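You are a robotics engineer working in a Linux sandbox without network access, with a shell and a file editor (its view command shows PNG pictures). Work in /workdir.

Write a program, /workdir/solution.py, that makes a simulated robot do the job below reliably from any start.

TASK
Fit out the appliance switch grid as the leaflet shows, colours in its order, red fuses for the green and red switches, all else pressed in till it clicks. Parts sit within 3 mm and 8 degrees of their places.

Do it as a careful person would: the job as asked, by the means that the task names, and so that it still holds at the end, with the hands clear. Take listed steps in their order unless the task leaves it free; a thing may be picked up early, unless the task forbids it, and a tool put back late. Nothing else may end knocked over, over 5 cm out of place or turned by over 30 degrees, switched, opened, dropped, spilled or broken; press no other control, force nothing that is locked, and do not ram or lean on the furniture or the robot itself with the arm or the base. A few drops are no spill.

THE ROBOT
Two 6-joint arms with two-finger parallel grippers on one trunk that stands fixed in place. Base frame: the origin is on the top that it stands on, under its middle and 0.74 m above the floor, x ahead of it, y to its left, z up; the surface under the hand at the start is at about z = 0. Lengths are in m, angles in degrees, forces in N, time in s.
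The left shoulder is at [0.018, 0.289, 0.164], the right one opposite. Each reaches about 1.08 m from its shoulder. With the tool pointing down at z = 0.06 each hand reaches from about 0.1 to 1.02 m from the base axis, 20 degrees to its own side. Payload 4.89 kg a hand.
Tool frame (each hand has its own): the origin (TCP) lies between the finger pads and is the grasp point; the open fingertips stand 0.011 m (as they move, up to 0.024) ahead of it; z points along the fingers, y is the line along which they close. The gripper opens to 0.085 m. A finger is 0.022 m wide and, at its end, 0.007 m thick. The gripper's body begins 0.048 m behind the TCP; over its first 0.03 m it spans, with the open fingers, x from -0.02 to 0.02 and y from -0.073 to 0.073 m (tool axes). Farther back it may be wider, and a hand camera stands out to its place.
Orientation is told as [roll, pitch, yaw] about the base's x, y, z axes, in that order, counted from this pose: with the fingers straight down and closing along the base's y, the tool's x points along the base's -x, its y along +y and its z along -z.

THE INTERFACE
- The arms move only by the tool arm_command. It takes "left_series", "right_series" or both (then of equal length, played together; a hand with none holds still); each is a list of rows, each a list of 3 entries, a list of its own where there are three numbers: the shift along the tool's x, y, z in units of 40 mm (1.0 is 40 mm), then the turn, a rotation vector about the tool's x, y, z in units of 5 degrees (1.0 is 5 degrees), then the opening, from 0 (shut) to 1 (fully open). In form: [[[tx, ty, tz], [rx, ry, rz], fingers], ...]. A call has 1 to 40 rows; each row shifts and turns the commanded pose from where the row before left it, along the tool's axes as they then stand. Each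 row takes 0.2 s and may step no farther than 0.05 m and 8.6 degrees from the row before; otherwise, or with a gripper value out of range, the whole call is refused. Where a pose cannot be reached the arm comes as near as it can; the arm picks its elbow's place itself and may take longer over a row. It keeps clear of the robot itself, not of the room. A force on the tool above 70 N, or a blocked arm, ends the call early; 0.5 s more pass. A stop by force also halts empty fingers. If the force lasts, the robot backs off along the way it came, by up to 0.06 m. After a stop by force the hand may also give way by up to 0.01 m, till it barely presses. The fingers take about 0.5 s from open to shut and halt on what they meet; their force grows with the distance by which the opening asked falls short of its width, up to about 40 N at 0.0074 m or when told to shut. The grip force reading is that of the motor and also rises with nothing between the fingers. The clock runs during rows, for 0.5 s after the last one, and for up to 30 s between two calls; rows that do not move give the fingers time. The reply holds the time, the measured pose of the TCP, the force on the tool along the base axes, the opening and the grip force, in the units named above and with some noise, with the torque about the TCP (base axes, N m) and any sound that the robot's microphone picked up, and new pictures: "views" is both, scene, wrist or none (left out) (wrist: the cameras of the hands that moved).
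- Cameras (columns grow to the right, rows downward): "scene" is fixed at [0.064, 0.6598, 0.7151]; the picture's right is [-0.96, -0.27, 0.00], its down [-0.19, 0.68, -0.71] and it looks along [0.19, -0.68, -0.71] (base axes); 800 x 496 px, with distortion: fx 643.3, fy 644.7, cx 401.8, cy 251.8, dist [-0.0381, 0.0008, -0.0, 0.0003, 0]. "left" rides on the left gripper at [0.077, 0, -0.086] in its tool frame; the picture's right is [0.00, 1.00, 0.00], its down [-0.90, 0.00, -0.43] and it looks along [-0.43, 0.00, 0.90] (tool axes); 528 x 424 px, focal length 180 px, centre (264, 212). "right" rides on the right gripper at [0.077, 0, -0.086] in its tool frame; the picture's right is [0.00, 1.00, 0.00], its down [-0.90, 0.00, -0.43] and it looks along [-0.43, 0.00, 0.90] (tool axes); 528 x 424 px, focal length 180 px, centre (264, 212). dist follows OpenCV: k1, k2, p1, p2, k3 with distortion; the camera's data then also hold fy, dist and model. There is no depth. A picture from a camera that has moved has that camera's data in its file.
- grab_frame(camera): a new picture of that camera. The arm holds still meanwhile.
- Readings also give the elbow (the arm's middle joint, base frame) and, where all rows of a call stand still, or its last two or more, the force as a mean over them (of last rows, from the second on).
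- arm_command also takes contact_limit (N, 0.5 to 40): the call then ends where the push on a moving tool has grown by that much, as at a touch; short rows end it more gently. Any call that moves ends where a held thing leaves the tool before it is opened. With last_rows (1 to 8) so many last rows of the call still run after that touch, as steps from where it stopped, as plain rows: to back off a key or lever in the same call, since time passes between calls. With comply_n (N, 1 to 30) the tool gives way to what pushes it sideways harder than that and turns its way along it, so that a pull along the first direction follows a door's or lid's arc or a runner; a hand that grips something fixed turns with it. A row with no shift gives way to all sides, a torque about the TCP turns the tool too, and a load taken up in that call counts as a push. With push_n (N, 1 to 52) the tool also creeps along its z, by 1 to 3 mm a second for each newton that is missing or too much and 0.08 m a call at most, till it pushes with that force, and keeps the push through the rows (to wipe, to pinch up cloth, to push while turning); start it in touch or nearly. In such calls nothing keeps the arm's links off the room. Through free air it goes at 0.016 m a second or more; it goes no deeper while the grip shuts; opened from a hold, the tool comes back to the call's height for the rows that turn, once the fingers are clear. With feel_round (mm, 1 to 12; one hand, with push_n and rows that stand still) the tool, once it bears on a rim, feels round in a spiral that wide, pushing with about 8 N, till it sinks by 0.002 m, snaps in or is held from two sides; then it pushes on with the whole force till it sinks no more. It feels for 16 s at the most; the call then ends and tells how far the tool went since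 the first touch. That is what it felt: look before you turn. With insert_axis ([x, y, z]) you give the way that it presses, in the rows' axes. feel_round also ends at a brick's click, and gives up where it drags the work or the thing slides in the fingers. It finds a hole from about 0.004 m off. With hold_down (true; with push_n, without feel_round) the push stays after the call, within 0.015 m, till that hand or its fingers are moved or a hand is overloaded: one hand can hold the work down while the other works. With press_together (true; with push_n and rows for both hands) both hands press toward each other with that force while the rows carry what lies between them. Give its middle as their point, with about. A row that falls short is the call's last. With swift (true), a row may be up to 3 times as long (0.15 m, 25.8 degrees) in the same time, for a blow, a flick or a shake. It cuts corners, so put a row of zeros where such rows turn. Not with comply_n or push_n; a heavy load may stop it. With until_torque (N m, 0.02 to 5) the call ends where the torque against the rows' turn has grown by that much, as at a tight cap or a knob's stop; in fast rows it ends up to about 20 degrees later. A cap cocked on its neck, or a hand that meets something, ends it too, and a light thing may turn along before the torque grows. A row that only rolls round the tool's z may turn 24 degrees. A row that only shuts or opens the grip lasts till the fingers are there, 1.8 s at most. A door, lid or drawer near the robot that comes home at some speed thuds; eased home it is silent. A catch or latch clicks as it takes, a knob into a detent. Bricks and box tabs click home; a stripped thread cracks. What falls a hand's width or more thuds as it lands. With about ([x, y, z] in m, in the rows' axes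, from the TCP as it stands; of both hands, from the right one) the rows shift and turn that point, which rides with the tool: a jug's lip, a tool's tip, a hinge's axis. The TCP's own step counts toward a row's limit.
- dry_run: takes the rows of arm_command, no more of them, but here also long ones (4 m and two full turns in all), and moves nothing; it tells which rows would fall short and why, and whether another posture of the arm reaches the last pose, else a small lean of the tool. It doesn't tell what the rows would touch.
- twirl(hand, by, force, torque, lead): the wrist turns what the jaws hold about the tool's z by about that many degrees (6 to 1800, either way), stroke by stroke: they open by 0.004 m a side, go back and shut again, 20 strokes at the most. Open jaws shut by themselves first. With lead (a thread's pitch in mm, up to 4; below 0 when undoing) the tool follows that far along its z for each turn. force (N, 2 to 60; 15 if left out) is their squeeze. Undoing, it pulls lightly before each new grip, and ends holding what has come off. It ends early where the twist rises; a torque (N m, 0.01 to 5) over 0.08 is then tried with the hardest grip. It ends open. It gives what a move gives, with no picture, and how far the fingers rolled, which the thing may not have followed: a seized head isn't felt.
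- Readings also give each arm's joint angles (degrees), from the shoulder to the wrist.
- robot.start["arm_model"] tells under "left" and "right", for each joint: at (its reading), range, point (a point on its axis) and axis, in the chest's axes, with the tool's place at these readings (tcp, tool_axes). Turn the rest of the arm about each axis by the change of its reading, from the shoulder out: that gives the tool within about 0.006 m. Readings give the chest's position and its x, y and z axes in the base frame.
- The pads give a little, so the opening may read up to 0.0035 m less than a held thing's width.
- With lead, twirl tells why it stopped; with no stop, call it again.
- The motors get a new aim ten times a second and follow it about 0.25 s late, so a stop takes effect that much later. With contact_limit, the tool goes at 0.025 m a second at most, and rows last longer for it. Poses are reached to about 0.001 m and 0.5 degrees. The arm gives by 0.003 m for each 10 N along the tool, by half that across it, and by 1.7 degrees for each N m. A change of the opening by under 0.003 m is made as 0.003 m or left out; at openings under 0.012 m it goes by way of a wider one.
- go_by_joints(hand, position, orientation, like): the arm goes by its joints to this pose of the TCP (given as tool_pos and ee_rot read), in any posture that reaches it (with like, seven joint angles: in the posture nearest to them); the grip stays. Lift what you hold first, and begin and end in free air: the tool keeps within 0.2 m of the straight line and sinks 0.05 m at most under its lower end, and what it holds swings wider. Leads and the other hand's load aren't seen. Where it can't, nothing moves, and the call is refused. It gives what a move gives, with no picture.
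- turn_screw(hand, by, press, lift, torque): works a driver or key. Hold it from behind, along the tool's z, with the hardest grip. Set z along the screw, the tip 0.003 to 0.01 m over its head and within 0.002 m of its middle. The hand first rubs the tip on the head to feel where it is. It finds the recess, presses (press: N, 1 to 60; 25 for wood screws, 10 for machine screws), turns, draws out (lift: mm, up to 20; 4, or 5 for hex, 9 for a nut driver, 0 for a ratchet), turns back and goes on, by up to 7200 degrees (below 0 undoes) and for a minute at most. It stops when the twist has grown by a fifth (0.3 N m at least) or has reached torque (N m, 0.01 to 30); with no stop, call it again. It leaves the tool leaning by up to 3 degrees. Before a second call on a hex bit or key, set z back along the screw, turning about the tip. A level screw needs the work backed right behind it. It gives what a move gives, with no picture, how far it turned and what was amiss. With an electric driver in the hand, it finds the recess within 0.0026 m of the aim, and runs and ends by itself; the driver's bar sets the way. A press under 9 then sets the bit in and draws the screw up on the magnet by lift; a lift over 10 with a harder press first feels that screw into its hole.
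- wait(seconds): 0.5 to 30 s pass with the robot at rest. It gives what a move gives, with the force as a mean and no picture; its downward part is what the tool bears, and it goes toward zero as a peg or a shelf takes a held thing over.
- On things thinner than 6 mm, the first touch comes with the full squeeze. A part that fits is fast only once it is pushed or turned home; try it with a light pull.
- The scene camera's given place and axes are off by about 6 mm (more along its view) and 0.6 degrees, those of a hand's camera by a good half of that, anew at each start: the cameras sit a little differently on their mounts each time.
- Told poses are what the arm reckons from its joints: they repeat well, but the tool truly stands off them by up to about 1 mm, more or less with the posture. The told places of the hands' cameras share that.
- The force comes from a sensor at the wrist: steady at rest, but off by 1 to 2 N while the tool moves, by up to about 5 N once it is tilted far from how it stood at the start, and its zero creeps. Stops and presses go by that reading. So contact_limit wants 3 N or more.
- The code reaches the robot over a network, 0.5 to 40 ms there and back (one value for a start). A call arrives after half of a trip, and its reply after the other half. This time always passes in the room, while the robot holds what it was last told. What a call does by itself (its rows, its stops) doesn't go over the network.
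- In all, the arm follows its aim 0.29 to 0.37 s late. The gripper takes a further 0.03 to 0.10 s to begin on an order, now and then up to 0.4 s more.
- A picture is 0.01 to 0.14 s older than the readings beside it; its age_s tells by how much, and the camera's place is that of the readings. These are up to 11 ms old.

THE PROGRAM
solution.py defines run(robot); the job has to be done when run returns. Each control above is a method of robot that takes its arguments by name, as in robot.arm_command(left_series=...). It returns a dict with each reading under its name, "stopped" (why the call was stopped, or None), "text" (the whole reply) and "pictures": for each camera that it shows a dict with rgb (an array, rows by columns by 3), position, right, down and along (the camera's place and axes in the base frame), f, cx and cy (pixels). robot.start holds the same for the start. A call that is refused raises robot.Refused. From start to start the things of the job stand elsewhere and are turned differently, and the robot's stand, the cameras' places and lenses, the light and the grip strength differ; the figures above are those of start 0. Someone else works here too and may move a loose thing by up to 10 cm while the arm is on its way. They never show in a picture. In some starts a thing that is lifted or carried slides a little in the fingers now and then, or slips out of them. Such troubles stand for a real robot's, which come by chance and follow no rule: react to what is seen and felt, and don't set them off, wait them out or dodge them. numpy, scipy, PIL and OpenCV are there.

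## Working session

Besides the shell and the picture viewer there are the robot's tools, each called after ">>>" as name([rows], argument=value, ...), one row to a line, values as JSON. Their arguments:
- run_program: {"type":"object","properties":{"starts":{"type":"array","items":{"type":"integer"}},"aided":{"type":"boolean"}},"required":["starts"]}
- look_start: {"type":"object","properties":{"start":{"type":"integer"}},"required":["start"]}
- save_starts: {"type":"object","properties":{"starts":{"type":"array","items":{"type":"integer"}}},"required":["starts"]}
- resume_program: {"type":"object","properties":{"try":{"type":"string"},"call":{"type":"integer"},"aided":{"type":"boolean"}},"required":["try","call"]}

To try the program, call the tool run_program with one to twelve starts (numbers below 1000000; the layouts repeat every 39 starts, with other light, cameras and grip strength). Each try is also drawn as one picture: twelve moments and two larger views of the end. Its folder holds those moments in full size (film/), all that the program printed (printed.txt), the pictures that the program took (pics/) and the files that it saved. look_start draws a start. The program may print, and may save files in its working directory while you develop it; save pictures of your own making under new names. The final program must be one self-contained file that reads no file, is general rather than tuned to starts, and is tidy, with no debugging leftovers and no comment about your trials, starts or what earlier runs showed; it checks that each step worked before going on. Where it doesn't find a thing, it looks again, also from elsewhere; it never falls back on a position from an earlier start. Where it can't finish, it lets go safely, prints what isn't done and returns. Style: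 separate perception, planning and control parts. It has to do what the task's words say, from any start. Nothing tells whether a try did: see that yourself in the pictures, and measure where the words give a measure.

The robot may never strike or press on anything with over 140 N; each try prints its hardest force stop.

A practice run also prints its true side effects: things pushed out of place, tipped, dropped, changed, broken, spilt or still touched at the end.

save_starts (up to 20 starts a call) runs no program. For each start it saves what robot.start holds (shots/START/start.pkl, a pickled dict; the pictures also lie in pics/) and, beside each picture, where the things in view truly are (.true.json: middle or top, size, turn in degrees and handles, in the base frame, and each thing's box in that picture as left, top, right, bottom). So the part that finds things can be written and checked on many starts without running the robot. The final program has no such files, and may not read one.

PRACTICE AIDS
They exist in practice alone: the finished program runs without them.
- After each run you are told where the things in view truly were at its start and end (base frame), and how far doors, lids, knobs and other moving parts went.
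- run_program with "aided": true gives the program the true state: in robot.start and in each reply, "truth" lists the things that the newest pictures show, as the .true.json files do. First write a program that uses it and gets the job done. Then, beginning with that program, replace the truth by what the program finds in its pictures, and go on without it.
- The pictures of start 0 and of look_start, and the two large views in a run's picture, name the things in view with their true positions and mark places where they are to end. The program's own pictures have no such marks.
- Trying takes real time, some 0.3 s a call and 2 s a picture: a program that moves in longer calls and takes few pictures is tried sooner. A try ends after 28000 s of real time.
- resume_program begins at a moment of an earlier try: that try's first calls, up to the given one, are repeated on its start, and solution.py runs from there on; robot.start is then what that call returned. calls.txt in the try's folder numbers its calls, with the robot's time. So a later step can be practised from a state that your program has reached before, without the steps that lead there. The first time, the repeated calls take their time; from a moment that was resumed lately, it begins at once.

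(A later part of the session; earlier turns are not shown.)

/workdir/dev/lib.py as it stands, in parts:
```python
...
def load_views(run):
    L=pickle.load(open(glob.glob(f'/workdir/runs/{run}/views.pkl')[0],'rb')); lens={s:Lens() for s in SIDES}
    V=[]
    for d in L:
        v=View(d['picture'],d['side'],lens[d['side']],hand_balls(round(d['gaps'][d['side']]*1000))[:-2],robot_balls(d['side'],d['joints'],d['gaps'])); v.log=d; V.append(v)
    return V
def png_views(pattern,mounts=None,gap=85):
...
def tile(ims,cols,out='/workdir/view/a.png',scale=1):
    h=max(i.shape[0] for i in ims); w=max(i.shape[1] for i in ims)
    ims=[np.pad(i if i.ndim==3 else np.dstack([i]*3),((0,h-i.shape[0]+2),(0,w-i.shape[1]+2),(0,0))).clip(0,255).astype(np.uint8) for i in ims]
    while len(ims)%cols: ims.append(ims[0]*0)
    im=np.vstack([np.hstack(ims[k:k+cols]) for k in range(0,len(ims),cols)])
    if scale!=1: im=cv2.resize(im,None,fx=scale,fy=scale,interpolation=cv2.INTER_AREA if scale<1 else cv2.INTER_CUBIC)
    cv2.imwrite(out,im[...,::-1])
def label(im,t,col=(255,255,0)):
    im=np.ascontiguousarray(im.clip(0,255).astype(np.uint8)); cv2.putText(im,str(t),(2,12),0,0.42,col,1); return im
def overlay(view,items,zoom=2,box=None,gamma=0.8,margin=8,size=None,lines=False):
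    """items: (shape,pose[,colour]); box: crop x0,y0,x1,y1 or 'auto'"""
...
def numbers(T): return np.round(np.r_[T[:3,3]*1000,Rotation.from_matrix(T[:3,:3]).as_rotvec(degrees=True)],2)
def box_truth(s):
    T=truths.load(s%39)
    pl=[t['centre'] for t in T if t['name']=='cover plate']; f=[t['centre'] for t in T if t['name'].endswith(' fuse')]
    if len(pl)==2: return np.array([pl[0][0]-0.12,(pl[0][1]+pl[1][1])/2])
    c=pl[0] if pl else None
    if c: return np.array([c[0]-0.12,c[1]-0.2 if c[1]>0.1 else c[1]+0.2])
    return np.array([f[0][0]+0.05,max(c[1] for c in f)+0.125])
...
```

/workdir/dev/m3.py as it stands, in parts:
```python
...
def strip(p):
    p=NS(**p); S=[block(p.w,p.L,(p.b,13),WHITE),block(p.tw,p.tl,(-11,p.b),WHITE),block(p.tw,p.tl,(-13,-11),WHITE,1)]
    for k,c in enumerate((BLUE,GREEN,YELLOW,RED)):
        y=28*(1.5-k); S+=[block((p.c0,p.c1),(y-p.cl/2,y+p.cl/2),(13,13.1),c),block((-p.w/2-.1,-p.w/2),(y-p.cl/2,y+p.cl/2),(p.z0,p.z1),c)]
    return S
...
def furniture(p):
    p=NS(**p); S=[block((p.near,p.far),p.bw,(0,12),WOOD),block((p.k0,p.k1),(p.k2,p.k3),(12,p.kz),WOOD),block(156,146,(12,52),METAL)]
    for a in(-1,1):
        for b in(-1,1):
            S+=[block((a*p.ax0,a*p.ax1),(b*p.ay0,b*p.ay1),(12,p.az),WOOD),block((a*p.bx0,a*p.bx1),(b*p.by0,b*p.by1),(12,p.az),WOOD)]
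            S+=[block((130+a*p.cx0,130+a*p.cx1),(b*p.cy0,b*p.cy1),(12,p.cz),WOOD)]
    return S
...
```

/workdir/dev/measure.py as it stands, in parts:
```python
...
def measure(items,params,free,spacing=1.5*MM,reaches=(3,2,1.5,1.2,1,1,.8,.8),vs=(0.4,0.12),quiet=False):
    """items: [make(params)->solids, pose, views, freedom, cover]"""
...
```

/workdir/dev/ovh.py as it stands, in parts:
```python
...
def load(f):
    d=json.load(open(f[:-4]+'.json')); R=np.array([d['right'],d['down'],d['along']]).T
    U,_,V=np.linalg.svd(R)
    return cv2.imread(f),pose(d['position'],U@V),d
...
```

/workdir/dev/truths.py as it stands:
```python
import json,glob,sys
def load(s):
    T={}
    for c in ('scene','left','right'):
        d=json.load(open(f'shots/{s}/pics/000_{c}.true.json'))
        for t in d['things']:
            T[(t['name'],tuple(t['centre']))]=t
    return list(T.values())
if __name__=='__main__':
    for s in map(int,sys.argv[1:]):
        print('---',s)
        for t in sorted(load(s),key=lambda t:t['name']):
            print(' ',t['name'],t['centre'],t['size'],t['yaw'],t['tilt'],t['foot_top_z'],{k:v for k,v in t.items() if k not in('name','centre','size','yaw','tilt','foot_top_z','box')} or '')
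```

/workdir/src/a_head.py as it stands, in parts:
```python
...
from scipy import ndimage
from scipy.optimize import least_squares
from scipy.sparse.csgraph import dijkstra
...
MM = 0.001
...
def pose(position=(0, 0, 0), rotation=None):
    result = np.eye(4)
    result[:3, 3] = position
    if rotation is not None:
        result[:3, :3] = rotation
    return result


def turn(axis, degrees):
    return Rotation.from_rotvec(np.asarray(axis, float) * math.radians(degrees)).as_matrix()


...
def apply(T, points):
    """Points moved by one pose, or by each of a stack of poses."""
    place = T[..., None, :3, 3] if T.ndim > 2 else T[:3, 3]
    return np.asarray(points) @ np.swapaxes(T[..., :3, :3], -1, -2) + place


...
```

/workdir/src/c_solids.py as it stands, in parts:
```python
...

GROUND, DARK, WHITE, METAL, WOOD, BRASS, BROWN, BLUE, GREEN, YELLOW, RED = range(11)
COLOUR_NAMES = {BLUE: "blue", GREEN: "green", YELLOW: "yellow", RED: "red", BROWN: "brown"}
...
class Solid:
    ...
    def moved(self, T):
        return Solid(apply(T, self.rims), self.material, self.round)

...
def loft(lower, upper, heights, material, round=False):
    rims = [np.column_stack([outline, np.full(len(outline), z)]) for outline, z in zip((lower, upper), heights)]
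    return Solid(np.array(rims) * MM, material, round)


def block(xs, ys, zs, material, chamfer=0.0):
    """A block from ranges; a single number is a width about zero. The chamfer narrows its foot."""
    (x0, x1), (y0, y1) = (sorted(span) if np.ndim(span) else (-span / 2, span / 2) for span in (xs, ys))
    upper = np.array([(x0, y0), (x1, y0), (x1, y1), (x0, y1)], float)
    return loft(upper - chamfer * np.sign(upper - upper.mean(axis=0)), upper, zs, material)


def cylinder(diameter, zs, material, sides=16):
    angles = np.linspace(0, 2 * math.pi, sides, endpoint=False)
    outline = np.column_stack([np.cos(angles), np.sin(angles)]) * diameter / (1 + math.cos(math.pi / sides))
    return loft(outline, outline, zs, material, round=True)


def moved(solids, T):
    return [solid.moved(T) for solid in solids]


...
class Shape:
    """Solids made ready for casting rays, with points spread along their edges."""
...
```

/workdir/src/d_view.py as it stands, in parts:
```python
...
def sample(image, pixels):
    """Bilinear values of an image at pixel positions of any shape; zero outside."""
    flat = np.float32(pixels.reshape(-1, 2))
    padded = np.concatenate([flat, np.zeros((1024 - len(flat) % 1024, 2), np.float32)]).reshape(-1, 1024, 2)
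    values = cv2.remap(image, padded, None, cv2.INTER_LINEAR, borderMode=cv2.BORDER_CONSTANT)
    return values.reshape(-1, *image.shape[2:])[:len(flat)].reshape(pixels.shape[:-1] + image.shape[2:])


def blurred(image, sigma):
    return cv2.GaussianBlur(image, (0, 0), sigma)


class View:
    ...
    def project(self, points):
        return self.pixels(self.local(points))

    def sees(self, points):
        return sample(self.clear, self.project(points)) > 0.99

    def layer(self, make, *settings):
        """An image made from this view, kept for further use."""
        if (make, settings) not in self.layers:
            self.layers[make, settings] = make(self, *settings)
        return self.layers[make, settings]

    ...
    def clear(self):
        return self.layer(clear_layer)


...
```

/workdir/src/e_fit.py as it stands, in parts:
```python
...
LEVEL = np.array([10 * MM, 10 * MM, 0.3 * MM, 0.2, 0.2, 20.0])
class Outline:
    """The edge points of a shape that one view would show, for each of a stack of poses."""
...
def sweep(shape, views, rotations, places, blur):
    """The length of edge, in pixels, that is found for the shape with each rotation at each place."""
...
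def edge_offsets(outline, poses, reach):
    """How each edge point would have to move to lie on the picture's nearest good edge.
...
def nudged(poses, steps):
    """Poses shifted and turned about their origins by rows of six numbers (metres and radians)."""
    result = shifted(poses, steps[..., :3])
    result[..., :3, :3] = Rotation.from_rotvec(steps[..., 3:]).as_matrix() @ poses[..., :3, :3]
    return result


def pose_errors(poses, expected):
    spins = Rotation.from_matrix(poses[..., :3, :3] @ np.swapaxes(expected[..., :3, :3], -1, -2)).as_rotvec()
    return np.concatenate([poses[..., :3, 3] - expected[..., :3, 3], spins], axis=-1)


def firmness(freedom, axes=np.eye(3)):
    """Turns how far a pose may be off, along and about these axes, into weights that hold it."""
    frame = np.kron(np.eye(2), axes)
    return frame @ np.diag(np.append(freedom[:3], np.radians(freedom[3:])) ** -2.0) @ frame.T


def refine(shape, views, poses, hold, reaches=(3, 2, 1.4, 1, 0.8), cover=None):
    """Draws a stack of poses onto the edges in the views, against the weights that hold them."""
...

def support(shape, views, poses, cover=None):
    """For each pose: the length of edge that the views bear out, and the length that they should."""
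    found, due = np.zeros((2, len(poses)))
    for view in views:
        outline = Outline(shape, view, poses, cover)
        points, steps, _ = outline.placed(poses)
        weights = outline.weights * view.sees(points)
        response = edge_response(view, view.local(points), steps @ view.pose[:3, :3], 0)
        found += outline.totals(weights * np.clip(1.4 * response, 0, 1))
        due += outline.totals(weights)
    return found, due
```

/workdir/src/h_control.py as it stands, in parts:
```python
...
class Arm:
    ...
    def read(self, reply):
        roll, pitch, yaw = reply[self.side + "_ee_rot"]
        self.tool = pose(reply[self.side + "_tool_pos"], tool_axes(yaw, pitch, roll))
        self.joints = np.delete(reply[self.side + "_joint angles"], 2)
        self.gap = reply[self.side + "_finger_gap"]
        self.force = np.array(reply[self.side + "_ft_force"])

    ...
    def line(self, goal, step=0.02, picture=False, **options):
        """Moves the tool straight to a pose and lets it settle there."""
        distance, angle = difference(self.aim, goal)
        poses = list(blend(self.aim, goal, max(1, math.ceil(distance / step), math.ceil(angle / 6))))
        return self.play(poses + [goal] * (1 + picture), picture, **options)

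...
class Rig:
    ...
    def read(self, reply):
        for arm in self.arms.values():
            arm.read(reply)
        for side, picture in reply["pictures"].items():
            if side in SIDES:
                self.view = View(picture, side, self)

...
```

View /workdir/view/a.png

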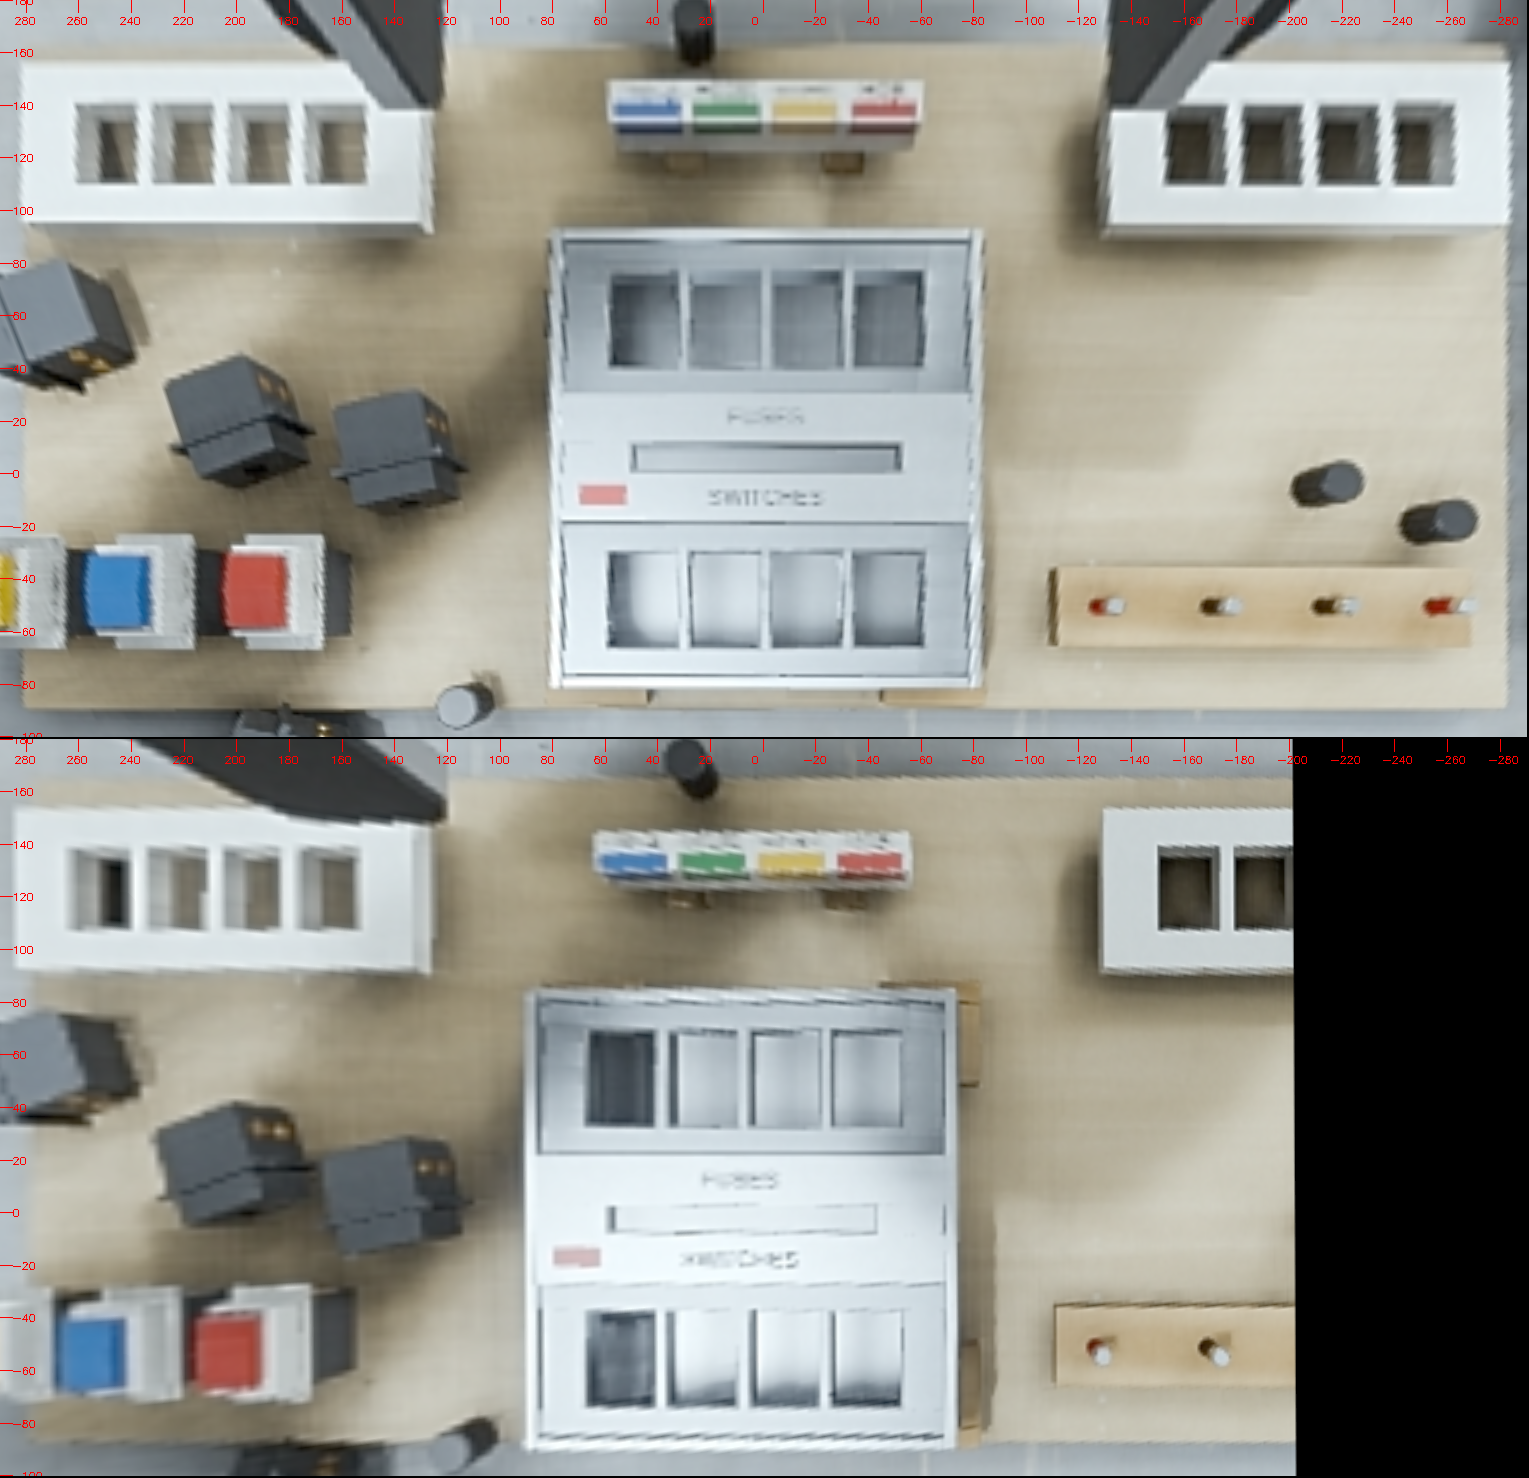

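```bash
cd /workdir; cat >> src/e_fit.py <<'E'


def calibrate(shape, views, start):
    """Fits a level shape together with how the cameras truly sit on the hands. Returns its pose."""
    lenses = {view.side: view.lens for view in views}
    slots = {side: 6 + 6 * index + np.arange(6) for index, side in enumerate(lenses)}
    holds = [firmness(LEVEL)] + [firmness(np.array([3 * MM] * 3 + [0.5] * 3))] * len(lenses)
    wobble = firmness(np.array([0.4 * MM] * 3 + [0.1] * 3))
    T = start
    outlines = [Outline(shape, view, T[None]) for view in views]
    for reach in (3, 3, 2.5, 2, 2, 1.5, 1.5, 1, 1, 1, 0.8, 0.8):
        errors = [pose_errors(T, start)] + [pose_errors(lens.mount, np.eye(4)) for lens in lenses.values()]
        normal = block_diag(*holds)
        right = -normal @ np.concatenate(errors)
        for view, outline in zip(views, outlines):
            points, way, offsets, weights = edge_offsets(outline, T[None], reach)
            rows = np.zeros((len(points), len(right)))
            rows[:, :6] = np.hstack([way, np.cross(points - T[:3, 3], way)])
            own = -np.hstack([way @ view.told[:3, :3], np.cross(points - view.eye, way) @ view.told[:3, :3]])
            rows[:, slots[view.side]] = own
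            # Each picture's own small error of place limits how much it can tell.
            weighted = rows * (weights / 10)[:, None]
            shared = np.linalg.solve(wobble + own.T @ weighted[:, slots[view.side]], own.T @ weighted)
            weighted -= weighted[:, slots[view.side]] @ shared
            normal += weighted.T @ rows
            right += weighted.T @ offsets
        step = np.linalg.solve(normal, right)
        T = nudged(T, step[:6])
        for side, lens in lenses.items():
            lens.mount = nudged(lens.mount, step[slots[side]])
    return T
E
sed -i 's/^from scipy.optimize import least_squares/from scipy.linalg import block_diag/' src/a_head.py
cat > src/c_z_kit.py <<'E'
# ----------------------------------------------------------------------------
# The kit. Each part is modelled about its middle, turned as it sits in the box
# ----------------------------------------------------------------------------

SIGNS = (-1, 1)
COLUMNS = (42, 14, -14, -42)
SWITCH_ROW, FUSE_ROW = -48, 48
BOARD_TOP, DECK, RIM = 12, 48, 52


def lowered(solids, by):
    return moved(solids, pose(-by * MM * Z))


def module_solids(head):
    body = [block(32, 23.2, (0, 3), DARK, chamfer=1.5), block(32, 23.2, (3, 24), DARK)]
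    return body + [block(40, 26, (24, 26.8), head), block(30, 21.6, (26.8, 38), head)]


def switch_solids(colour):
    roof = np.array([(-12, 38), (12, 38), (12, 42.4), (0, 44), (-12, 42.4)])
    rocker = loft(roof, roof, (-8.7, 8.7), colour).moved(pose(rotation=turn(X, 90)))
    return lowered(module_solids(WHITE) + [rocker], 22)


def holder_solids():
    screws = [cylinder(5.5, (-16.2, 16.2), BRASS, 6).moved(pose((0, side * 5 * MM, 11 * MM), turn(Y, 90)))
              for side in SIGNS]
    return lowered(module_solids(DARK) + screws + [cylinder(7.8, (38, 38.1), HOLE, 10)], 19)


def plate_solids():
    borders = [73] + [column + side * 11.5 for column in COLUMNS for side in (1, -1)] + [-73]
    return ([block(58.2, span, (-5, 5), WHITE) for span in zip(borders[::2], borders[1::2])]
            + [block((side * 15.5, side * 29.1), 146, (-5, 5), WHITE) for side in SIGNS])


def fuse_solids(colour):
    return [cylinder(6.3, (-6, 6), colour, 10)] + [cylinder(6.3, span, METAL, 10) for span in ((-11.6, -6), (6, 11.6))]


def cap_solids():
    return [cylinder(15.8, (-9, 8.3), DARK), cylinder(9, (-9.1, -9), HOLE, 10)]


def strip_solids(colours):
    solids = [block(14, 112, (-1, 13), WHITE), block(8, 90, (-13, -1), WHITE)]
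    for column, colour in zip(COLUMNS, colours):
        span = (column - 12, column + 12)
        solids += [block((-6.5, -0.5), span, (13, 13.1), colour), block((-7.1, -7), span, (4.3, 12), colour)]
    return solids


def box_solids():
    """The box, about the point on the table under its middle."""
    solids = [block(156, 146, (BOARD_TOP, DECK), METAL), block(43.4, 146, (DECK, RIM), METAL),
              block(9.6, 92, (RIM, RIM + 0.1), HOLE), block((-16, -9), (47, 63), (RIM, RIM + 0.1), RED)]
    for side in SIGNS:
        solids += [block(156, (side * 69.5, side * 73), (DECK, RIM), METAL),
                   block((side * 74.5, side * 78), 146, (DECK, RIM), METAL)]
    return solids + [block((row - 16.5, row + 16.5), (column - 12.2, column + 12.2), (DECK, DECK + 0.1), HOLE)
                     for row in (SWITCH_ROW, FUSE_ROW) for column in COLUMNS]
E
sed -i 's/^GROUND, DARK, WHITE, METAL, WOOD, BRASS, BROWN, BLUE, GREEN, YELLOW, RED = range(11)/GROUND, DARK, HOLE, WHITE, METAL, WOOD, BRASS, BROWN, BLUE, GREEN, YELLOW, RED = range(12)/' src/c_solids.py
cat > dev/m5.py <<'E'
exec(open('/workdir/dev/m3.py').read().split("if __name__")[0])
sh=Shape(box_solids()+[block((-90,170),560,(0,12),WOOD)],4*MM)
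for pat,c in (('009_start14',(0.29,0.01,0)),('004_start0',(0.29,-0.04,0)),('005_start1',(0.29,0.01,0))):
    V=[v for v in png_views(f'runs/{pat}/pics/*.png') if v.sees(np.array([c])+(0,0,.05))[0]]
    t=time.time(); T=calibrate(sh,V,pose(c)); print(pat,len(V),numbers(T),{v.side:numbers(v.lens.mount) for v in V},time.time()-t)
V=[v for v in png_views('runs/009_start14/pics/*.png',M14) if int(v.name[:3])>0]
P=dict(near=-90,far=170,bw=560,k0=-65,k1=-35,k2=-267,k3=-109,kz=20,ax0=79,ax1=86,ay0=44,ay1=82,bx0=48,bx1=79,by0=74,by1=82,az=22,cx0=5,cx1=13,cy0=24,cy1=36,cz=22)
it=[furniture,pose((.29,.01,0)),V,np.array([.1*MM]*3+[.02]*3)]
P2=measure([it],P,list(P),2*MM)
tile([overlay(v,[(Shape(furniture(P2),2*MM),it[1])],1.5,(0,0,528,250)) for v in V if v.name[:3] in('043','046','050','137','084','127')],2)
E
time python dev/m5.py
```

```text
009_start14 28 [290.09  10.    -0.05   0.06   0.02  -0.04] {'left': array([ 1.98,  3.39, -0.1 , -0.17, -0.31,  0.01]), 'right': array([ 0.29,  0.15, -2.31, -0.19,  0.19,  0.19])} 1.086876392364502
004_start0 6 [289.24 -37.27   0.02  -0.12  -0.03   0.05] {'left': array([ 0.71, -0.27,  0.8 , -0.28, -0.58, -0.19]), 'right': array([-0.94,  0.01,  1.27,  0.11,  0.89,  0.43])} 0.2226848602294922
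005_start1 8 [289.53  10.88  -0.     0.     0.09   0.36] {'left': array([ 0.77, -2.31, -0.08,  0.25, -0.04, -0.26])} 0.3009982109069824
rms 0.42 near=-89.88(0.04) far=169.98(0.06) bw=561.22(0.30) k0=-65.24(0.09) k1=-35.37(0.08) k2=-266.54(0.32) k3=-110.67(0.10) kz=22.17(0.11) ax0=79.25(0.08) ax1=86.90(0.06) ay0=44.38(0.10) ay1=81.26(0.10) bx0=49.53(0.10) bx1=80.12(0.61) by0=73.27(0.07) by1=81.22(0.07) az=25.32(0.08) cx0=5.74(0.09) cx1=12.67(0.06) cy0=23.08(0.10) cy1=36.93(0.10) cz=20.46(0.13)
   [290.23  10.02  -0.56   0.01  -0.     0.01]
  view corr rms [0.33 0.33 0.38 0.11 0.09 0.08]
real	0m13.843s
user	0m13.324s
sys	0m0.416s
```

View /workdir/view/a.png

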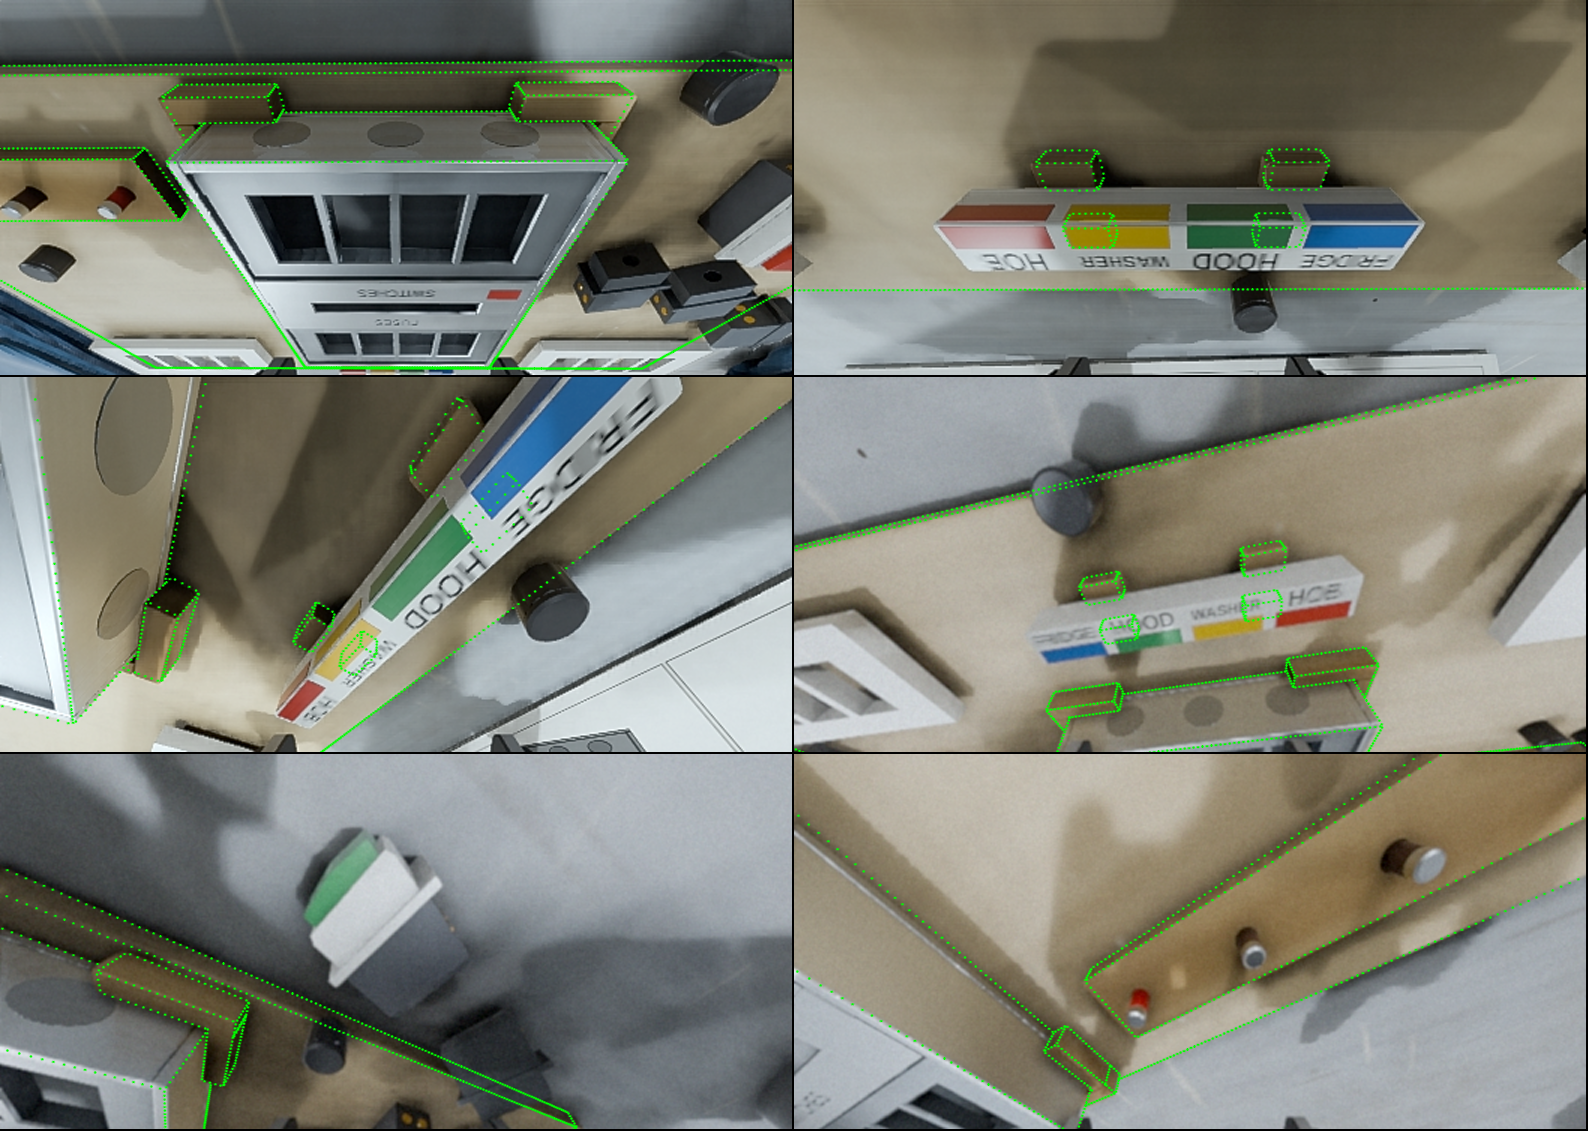

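```bash
cd /workdir; cat > dev/m6.py <<'E'
exec(open('/workdir/dev/m3.py').read().split("if __name__")[0])
def leaflet(p):
    p=NS(**p); S=[block((0,p.L),p.W,(-p.t,0),WHITE)]
    return moved(S,pose((0,0,p.z*MM),turn(Y,-p.a)))
V=[v for v in png_views('runs/005_start1/pics/*.png',{'left':[0.77,-2.31,-0.08,0.25,-0.04,-0.26]}) if v.side=='left']
it=[leaflet,pose((.616-.0965,.019,0),turn(Z,-3)),V,LEVEL]
P=dict(L=300,W=420,t=1,z=1,a=62)
P2=measure([it],P,['L','W','a'],4*MM,reaches=(4,4,4,3,3,2,2,1.5,1,1))
T=it[1]@pose((0,0,MM),turn(Y,-P2['a'])); s=.4
u=np.arange(310,-10,-s); w=np.arange(220,-220,-s); G=apply(T,np.dstack([*np.meshgrid(u*MM,w*MM,indexing='ij'),np.zeros((len(u),len(w)))]))
num=0;den=0
for v in V:
    d=np.linalg.norm(G-v.eye,axis=-1); wt=v.sees(G)*(np.abs((G-v.eye)@T[:3,2])/d**3/50)**6
    num=num+sample(np.float32(v.rgb),v.project(G))*wt[...,None]; den=den+wt[...,None]
im=np.uint8(num/(den+1e-30)).copy()
for x in range(-300,320,20):
    r=int((310-x)/s); cv2.line(im,(0,r),(12,r),(255,0,0),1); cv2.putText(im,str(x),(12,r+4),0,.35,(255,0,0),1)
    c=int((220-x)/s); cv2.line(im,(c,0),(c,12),(255,0,0),1); cv2.putText(im,str(x),(c-12,24),0,.35,(255,0,0),1)
V=[v for v in png_views('runs/004_start0/pics/*.png',{'left':[0.71,-0.27,0.8,-0.28,-0.58,-0.19]}) if v.name[:3] in('004','006','008','009','013','019','012')]
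sh=Shape(strip_solids((BLUE,GREEN,YELLOW,RED)),4*MM); rots=[turn(Z,a)@turn(Y,-90) for a in range(-20,20,2)]+[turn(Z,a)@turn(Y,-90) for a in range(160,200,2)]
pl=np.array([(x,y,.007) for x in np.arange(.46,.5,.002) for y in np.arange(-.03,.04,.002)]); sc=sweep(sh,V,rots,pl,1.5); k=np.unravel_index(sc.argmax(),sc.shape)
it=[strip,pose(pl[k[1]],rots[k[0]]),V,FREE]; P=dict(L=112,w=14,b=-1,tw=8,tl=90,c0=-6.5,c1=0,cl=24,z0=4.3,z1=12); P2=measure([it],P,['L','w','b','tw','tl'])
tile([overlay(v,[(Shape(strip(P2),2*MM),it[1])],box='auto',size=540) for v in V if v.name[:3] in('006','009','013','019')],2,'view/b.png')
tile([im,cv2.imread('view/b.png')[...,::-1]],1)
E
time python dev/m6.py
```

```text
rms 0.365 L=301.45(0.32) W=422.29(0.45) a=60.61(0.21)
   [518.79  19.02   1.38  -0.33   0.02  -3.36]
  view corr rms [0.24 0.24 0.25 0.14 0.11 0.1 ]
rms 0.437 L=111.11(0.60) w=7.12(0.41) b=-1.75(0.38) tw=22.49(0.47) tl=91.30(0.53)
   [475.04  26.4    5.02   0.98 -70.18   0.01]
  view corr rms [0.22 0.11 0.11 0.04 0.08 0.03]
real	0m7.417s
user	0m6.996s
sys	0m0.330s
```

View /workdir/view/a.png

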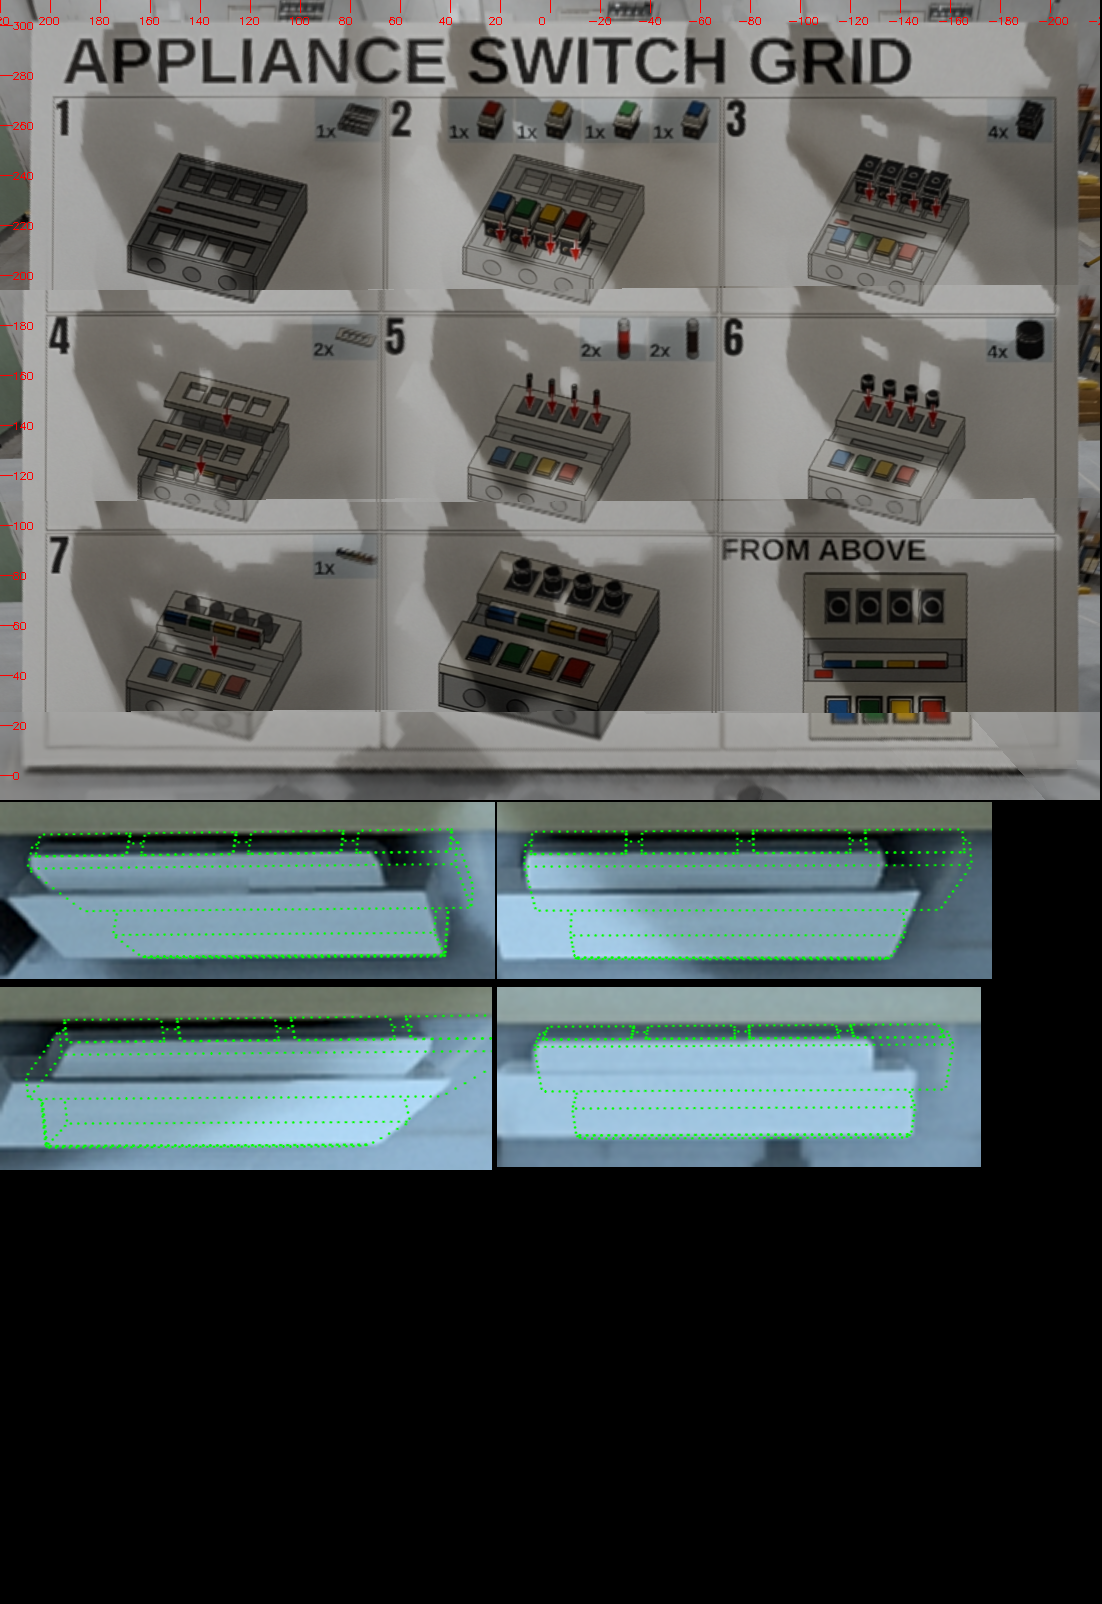

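```bash
cd /workdir; cat >> src/c_z_kit.py <<'E'


def board_solids():
    """The board that holds the box: its corner stops, the fuse rack and the strip's cradle."""
    solids = [block((-90, 170), 560, (0, BOARD_TOP), WOOD), block((-65, -35), (-266, -110), (BOARD_TOP, 22), WOOD)]
    for a, b in itertools.product(SIGNS, SIGNS):
        solids += [block((a * 79, a * 87), (b * 44, b * 81.5), (BOARD_TOP, 26), WOOD),
                   block((a * 49, a * 79), (b * 73.5, b * 81.5), (BOARD_TOP, 26), WOOD),
                   block((130 + a * 5, 130 + a * 13), (b * 23, b * 37), (BOARD_TOP, 21), WOOD)]
    return solids


CARD = pose(MM * Z, turn(Y, -62))
CARD_SIZE = (300, 420)


def leaflet_solids():
    """The leaflet's card, about the middle of its foot, leaning away along x."""
    return moved([block((0, CARD_SIZE[0]), CARD_SIZE[1], (-1, 0), WHITE)], CARD)
E
cat > src/e_g_scene.py <<'E'
# ----------------------------------------------------------------------------
# Perception: the board, the leaflet and whatever else lies on the table
# ----------------------------------------------------------------------------

VOXEL = 0.01
VOLUME = ((0.0, 0.8), (-0.9, 0.9), (0.0, 0.36))


def grid(*spans):
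    """All points of a grid; each span is a list of values."""
    return np.stack(np.meshgrid(*spans, indexing="ij"), axis=-1)


def find_level(solids, views, xs, ys, yaws, spacing):
    """The best pose for a large thing that stands on the table, and the share of its edges that was found."""
    shape = Shape(solids, spacing)
    rotations, places = [turn(Z, yaw) for yaw in yaws], grid(xs, ys, [0.0]).reshape(-1, 3)
    scores = sweep(shape, views, rotations, places, 2.0).reshape(len(yaws), len(xs), len(ys))
    peaks = np.flatnonzero(scores == ndimage.maximum_filter(scores, 3))
    turns, spots = np.divmod(peaks[np.argsort(-scores.flat[peaks])[:6]], len(places))
    poses = np.array([pose(places[spot], rotations[index]) for index, spot in zip(turns, spots)])
    poses = refine(shape, views, poses, firmness(LEVEL), reaches=(3, 2))
    found, due = support(shape, views, poses, blur=1.0)
    return poses[found.argmax()], (found / (due + 1))[found.argmax()]


def find_board(views):
    solids = box_solids() + board_solids()[:2]
    return find_level(solids, views, np.arange(0.15, 0.45, 0.006), np.arange(-0.25, 0.25, 0.006),
                      range(-12, 13, 3), 25 * MM)


def find_leaflet(views, board):
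    return find_level(leaflet_solids(), views, board[0, 3] + np.arange(0.17, 0.45, 0.006),
                      np.arange(-0.4, 0.4, 0.008), range(-20, 21, 2), 25 * MM)


def balance_white(views, leaflet):
    """Sets each camera's gains so that the leaflet's paper comes out neutral."""
    paper = apply(leaflet @ CARD, grid(np.arange(20, 280, 8), np.arange(-190, 190, 8), [0]).reshape(-1, 3) * MM)
    for lens in {view.side: view.lens for view in views}.values():
        colours = np.vstack([sample(view.rgb, view.project(paper[view.sees(paper)]))
                             for view in views if view.lens is lens]).astype(float)
        colours = colours[(colours.min(axis=1) > 60) & (colours.max(axis=1) < 250)]
        if len(colours):
            lens.gains = np.median(colours.mean(axis=1, keepdims=True) / colours, axis=0)
    for view in views:
        view.layers.clear()


def cloth_layer(view):
    """1 on large patches of a colour that neither the table nor the board has."""
    red, green, blue = np.log(blurred(view.layer(colour_layer), 1.0) + 10).transpose(2, 0, 1)
    strange = np.uint8((blue - red > 0.22) | (green - red > 0.15) | (red - green > 0.5))
    return np.float32(cv2.morphologyEx(strange, cv2.MORPH_CLOSE, np.ones((9, 9))))


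def find_cloth(views):
    """For a grid of voxels, the distance to the garments and the like that lie about."""
    axes = [np.arange(low, high, VOXEL) for low, high in VOLUME]
    voxels = grid(*axes)

    def votes(points):
        seen = np.array([view.sees(points) for view in views])
        cloth = np.array([sample(view.layer(cloth_layer), view.project(points)) > 0.1 for view in views])
        return (seen & cloth).sum(axis=0), (seen & ~cloth).sum(axis=0)

    ayes, noes = votes(voxels[:, :, 2])
    covered = ndimage.binary_opening(ayes > 2 * noes, np.ones((5, 5)))
    covered = ndimage.binary_propagation(covered, mask=ndimage.binary_dilation(covered, iterations=2) & (ayes > noes))
    ayes, noes = votes(voxels[covered])
    filled = np.zeros(voxels.shape[:3], bool)
    filled[covered] = np.logical_and.accumulate((axes[2] < 0.045) | ((ayes > 0) & (noes == 0)), axis=1)
    filled[0, 0, 0] = True
    return (ndimage.distance_transform_edt(~filled) - 0.5) * VOXEL
E
python - <<'E'
import re
p='/workdir/src/e_fit.py'; s=open(p).read()
s=s.replace('def support(shape, views, poses, cover=None):','def support(shape, views, poses, cover=None, blur=0):').replace("steps @ view.pose[:3, :3], 0)","steps @ view.pose[:3, :3], blur)")
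open(p,'w').write(s)
E
cat > dev/t1.py <<'E'
exec(open('/workdir/dev/lib.py').read())
ims=[]
for s in map(int,sys.argv[1:]):
    V=load_views(f'014_start{s}')[2:]; t=time.time()
    B,q=find_board(V); t1=time.time(); L,ql=find_leaflet(V,B); t2=time.time(); balance_white(V,L)
    C=find_cloth(V); t3=time.time()
    lt=[x for x in truths.load(s%39) if 'leaflet' in x['name']]
    print(s,numbers(B)[[0,1,5]],box_truth(s),round(q,2),'|',np.round(apply(L,[0.0965,0,0])[:2],3),numbers(L)[5],round(ql,2),(lt[0]['centre'][:2],lt[0]['yaw']+90) if lt else '',np.round([t1-t,t2-t1,t3-t2],1),np.round(V[0].lens.gains,2),np.round(V[-1].lens.gains,2))
    h=(C<0).sum(2)[::-1,::-1]; ims.append(label(cv2.resize(cv2.applyColorMap(np.uint8(h*9),cv2.COLORMAP_TURBO)[...,::-1],None,fx=2.9,fy=2.9,interpolation=0),f'{s} {h.max()}'))
tile(ims,3)
E
python dev/t1.py 40 41 42 43 44 45 46 47 48 49 50 51
```

```text
40 [288.49   7.28   0.25] [0.29 0.01] 0.74 | [0.616 0.011] -3.16 0.81 ([0.616, 0.014], -3.0) [6.3 2.9 0.2] [0.96 1.   1.05] [0.95 1.   1.06]
41 [294.31 110.19  -0.27] [0.29 0.11] 0.63 | [0.649 0.09 ] -3.78 0.72  [6.3 2.7 0.2] [1.   0.99 1.01] [0.98 1.   1.03]
42 [289.77   3.01  -0.41] [0.29 0.01] 0.54 | [0.633 0.043] 2.04 0.59  [6.1 2.6 0.2] [0.98 0.99 1.03] [0.99 1.   1.  ]
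43 [290.3    3.92  -0.21] [0.29 0.01] 0.56 | [ 0.655 -0.01 ] -2.83 0.67  [6.  2.8 0.2] [0.97 1.01 1.02] [0.97 1.   1.03]
44 [286.03   8.87  -0.21] [0.29 0.01] 0.71 | [0.641 0.089] -7.03 0.68  [6.  2.8 0.2] [0.98 0.99 1.03] [0.99 0.99 1.02]
45 [239.55  56.48  -0.04] [0.24 0.06] 0.66 | [0.587 0.031] -5.69 0.61  [6.  2.7 0.2] [0.97 1.   1.03] [1.   0.99 1.  ]
46 [292.59 -40.31   0.14] [ 0.29 -0.04] 0.68 | [ 0.647 -0.084] -0.18 0.79  [6.1 2.7 0.2] [1.02 1.01 0.97] [1.02 0.99 1.  ]
47 [239.64 108.67  -0.04] [0.24 0.11] 0.69 | [0.601 0.124] 3.5 0.69  [6.1 3.  0.2] [0.97 1.   1.03] [0.98 1.   1.03]
48 [292.19 109.     0.18] [0.29 0.11] 0.73 | [0.631 0.179] 2.12 0.74  [5.9 2.5 0.2] [0.99 1.   1.01] [1.01 0.99 1.  ]
49 [292.32  13.18  -0.02] [0.29 0.01] 0.57 | [0.621 0.082] -1.72 0.64 ([0.619, 0.081], -2.0) [5.6 2.5 0.2] [1.01 0.99 1.  ] [0.99 1.   1.01]
50 [292.71   8.01   0.17] [0.29 0.01] 0.69 | [0.633 0.083] 3.78 0.78  [6.1 2.7 0.2] [0.98 1.02 1.01] [0.98 1.   1.03]
51 [293.28  61.53  -0.  ] [0.29 0.06] 0.62 | [0.655 0.104] -0.44 0.67  [5.9 2.6 0.2] [0.98 1.   1.01] [0.99 1.   1.01]
```

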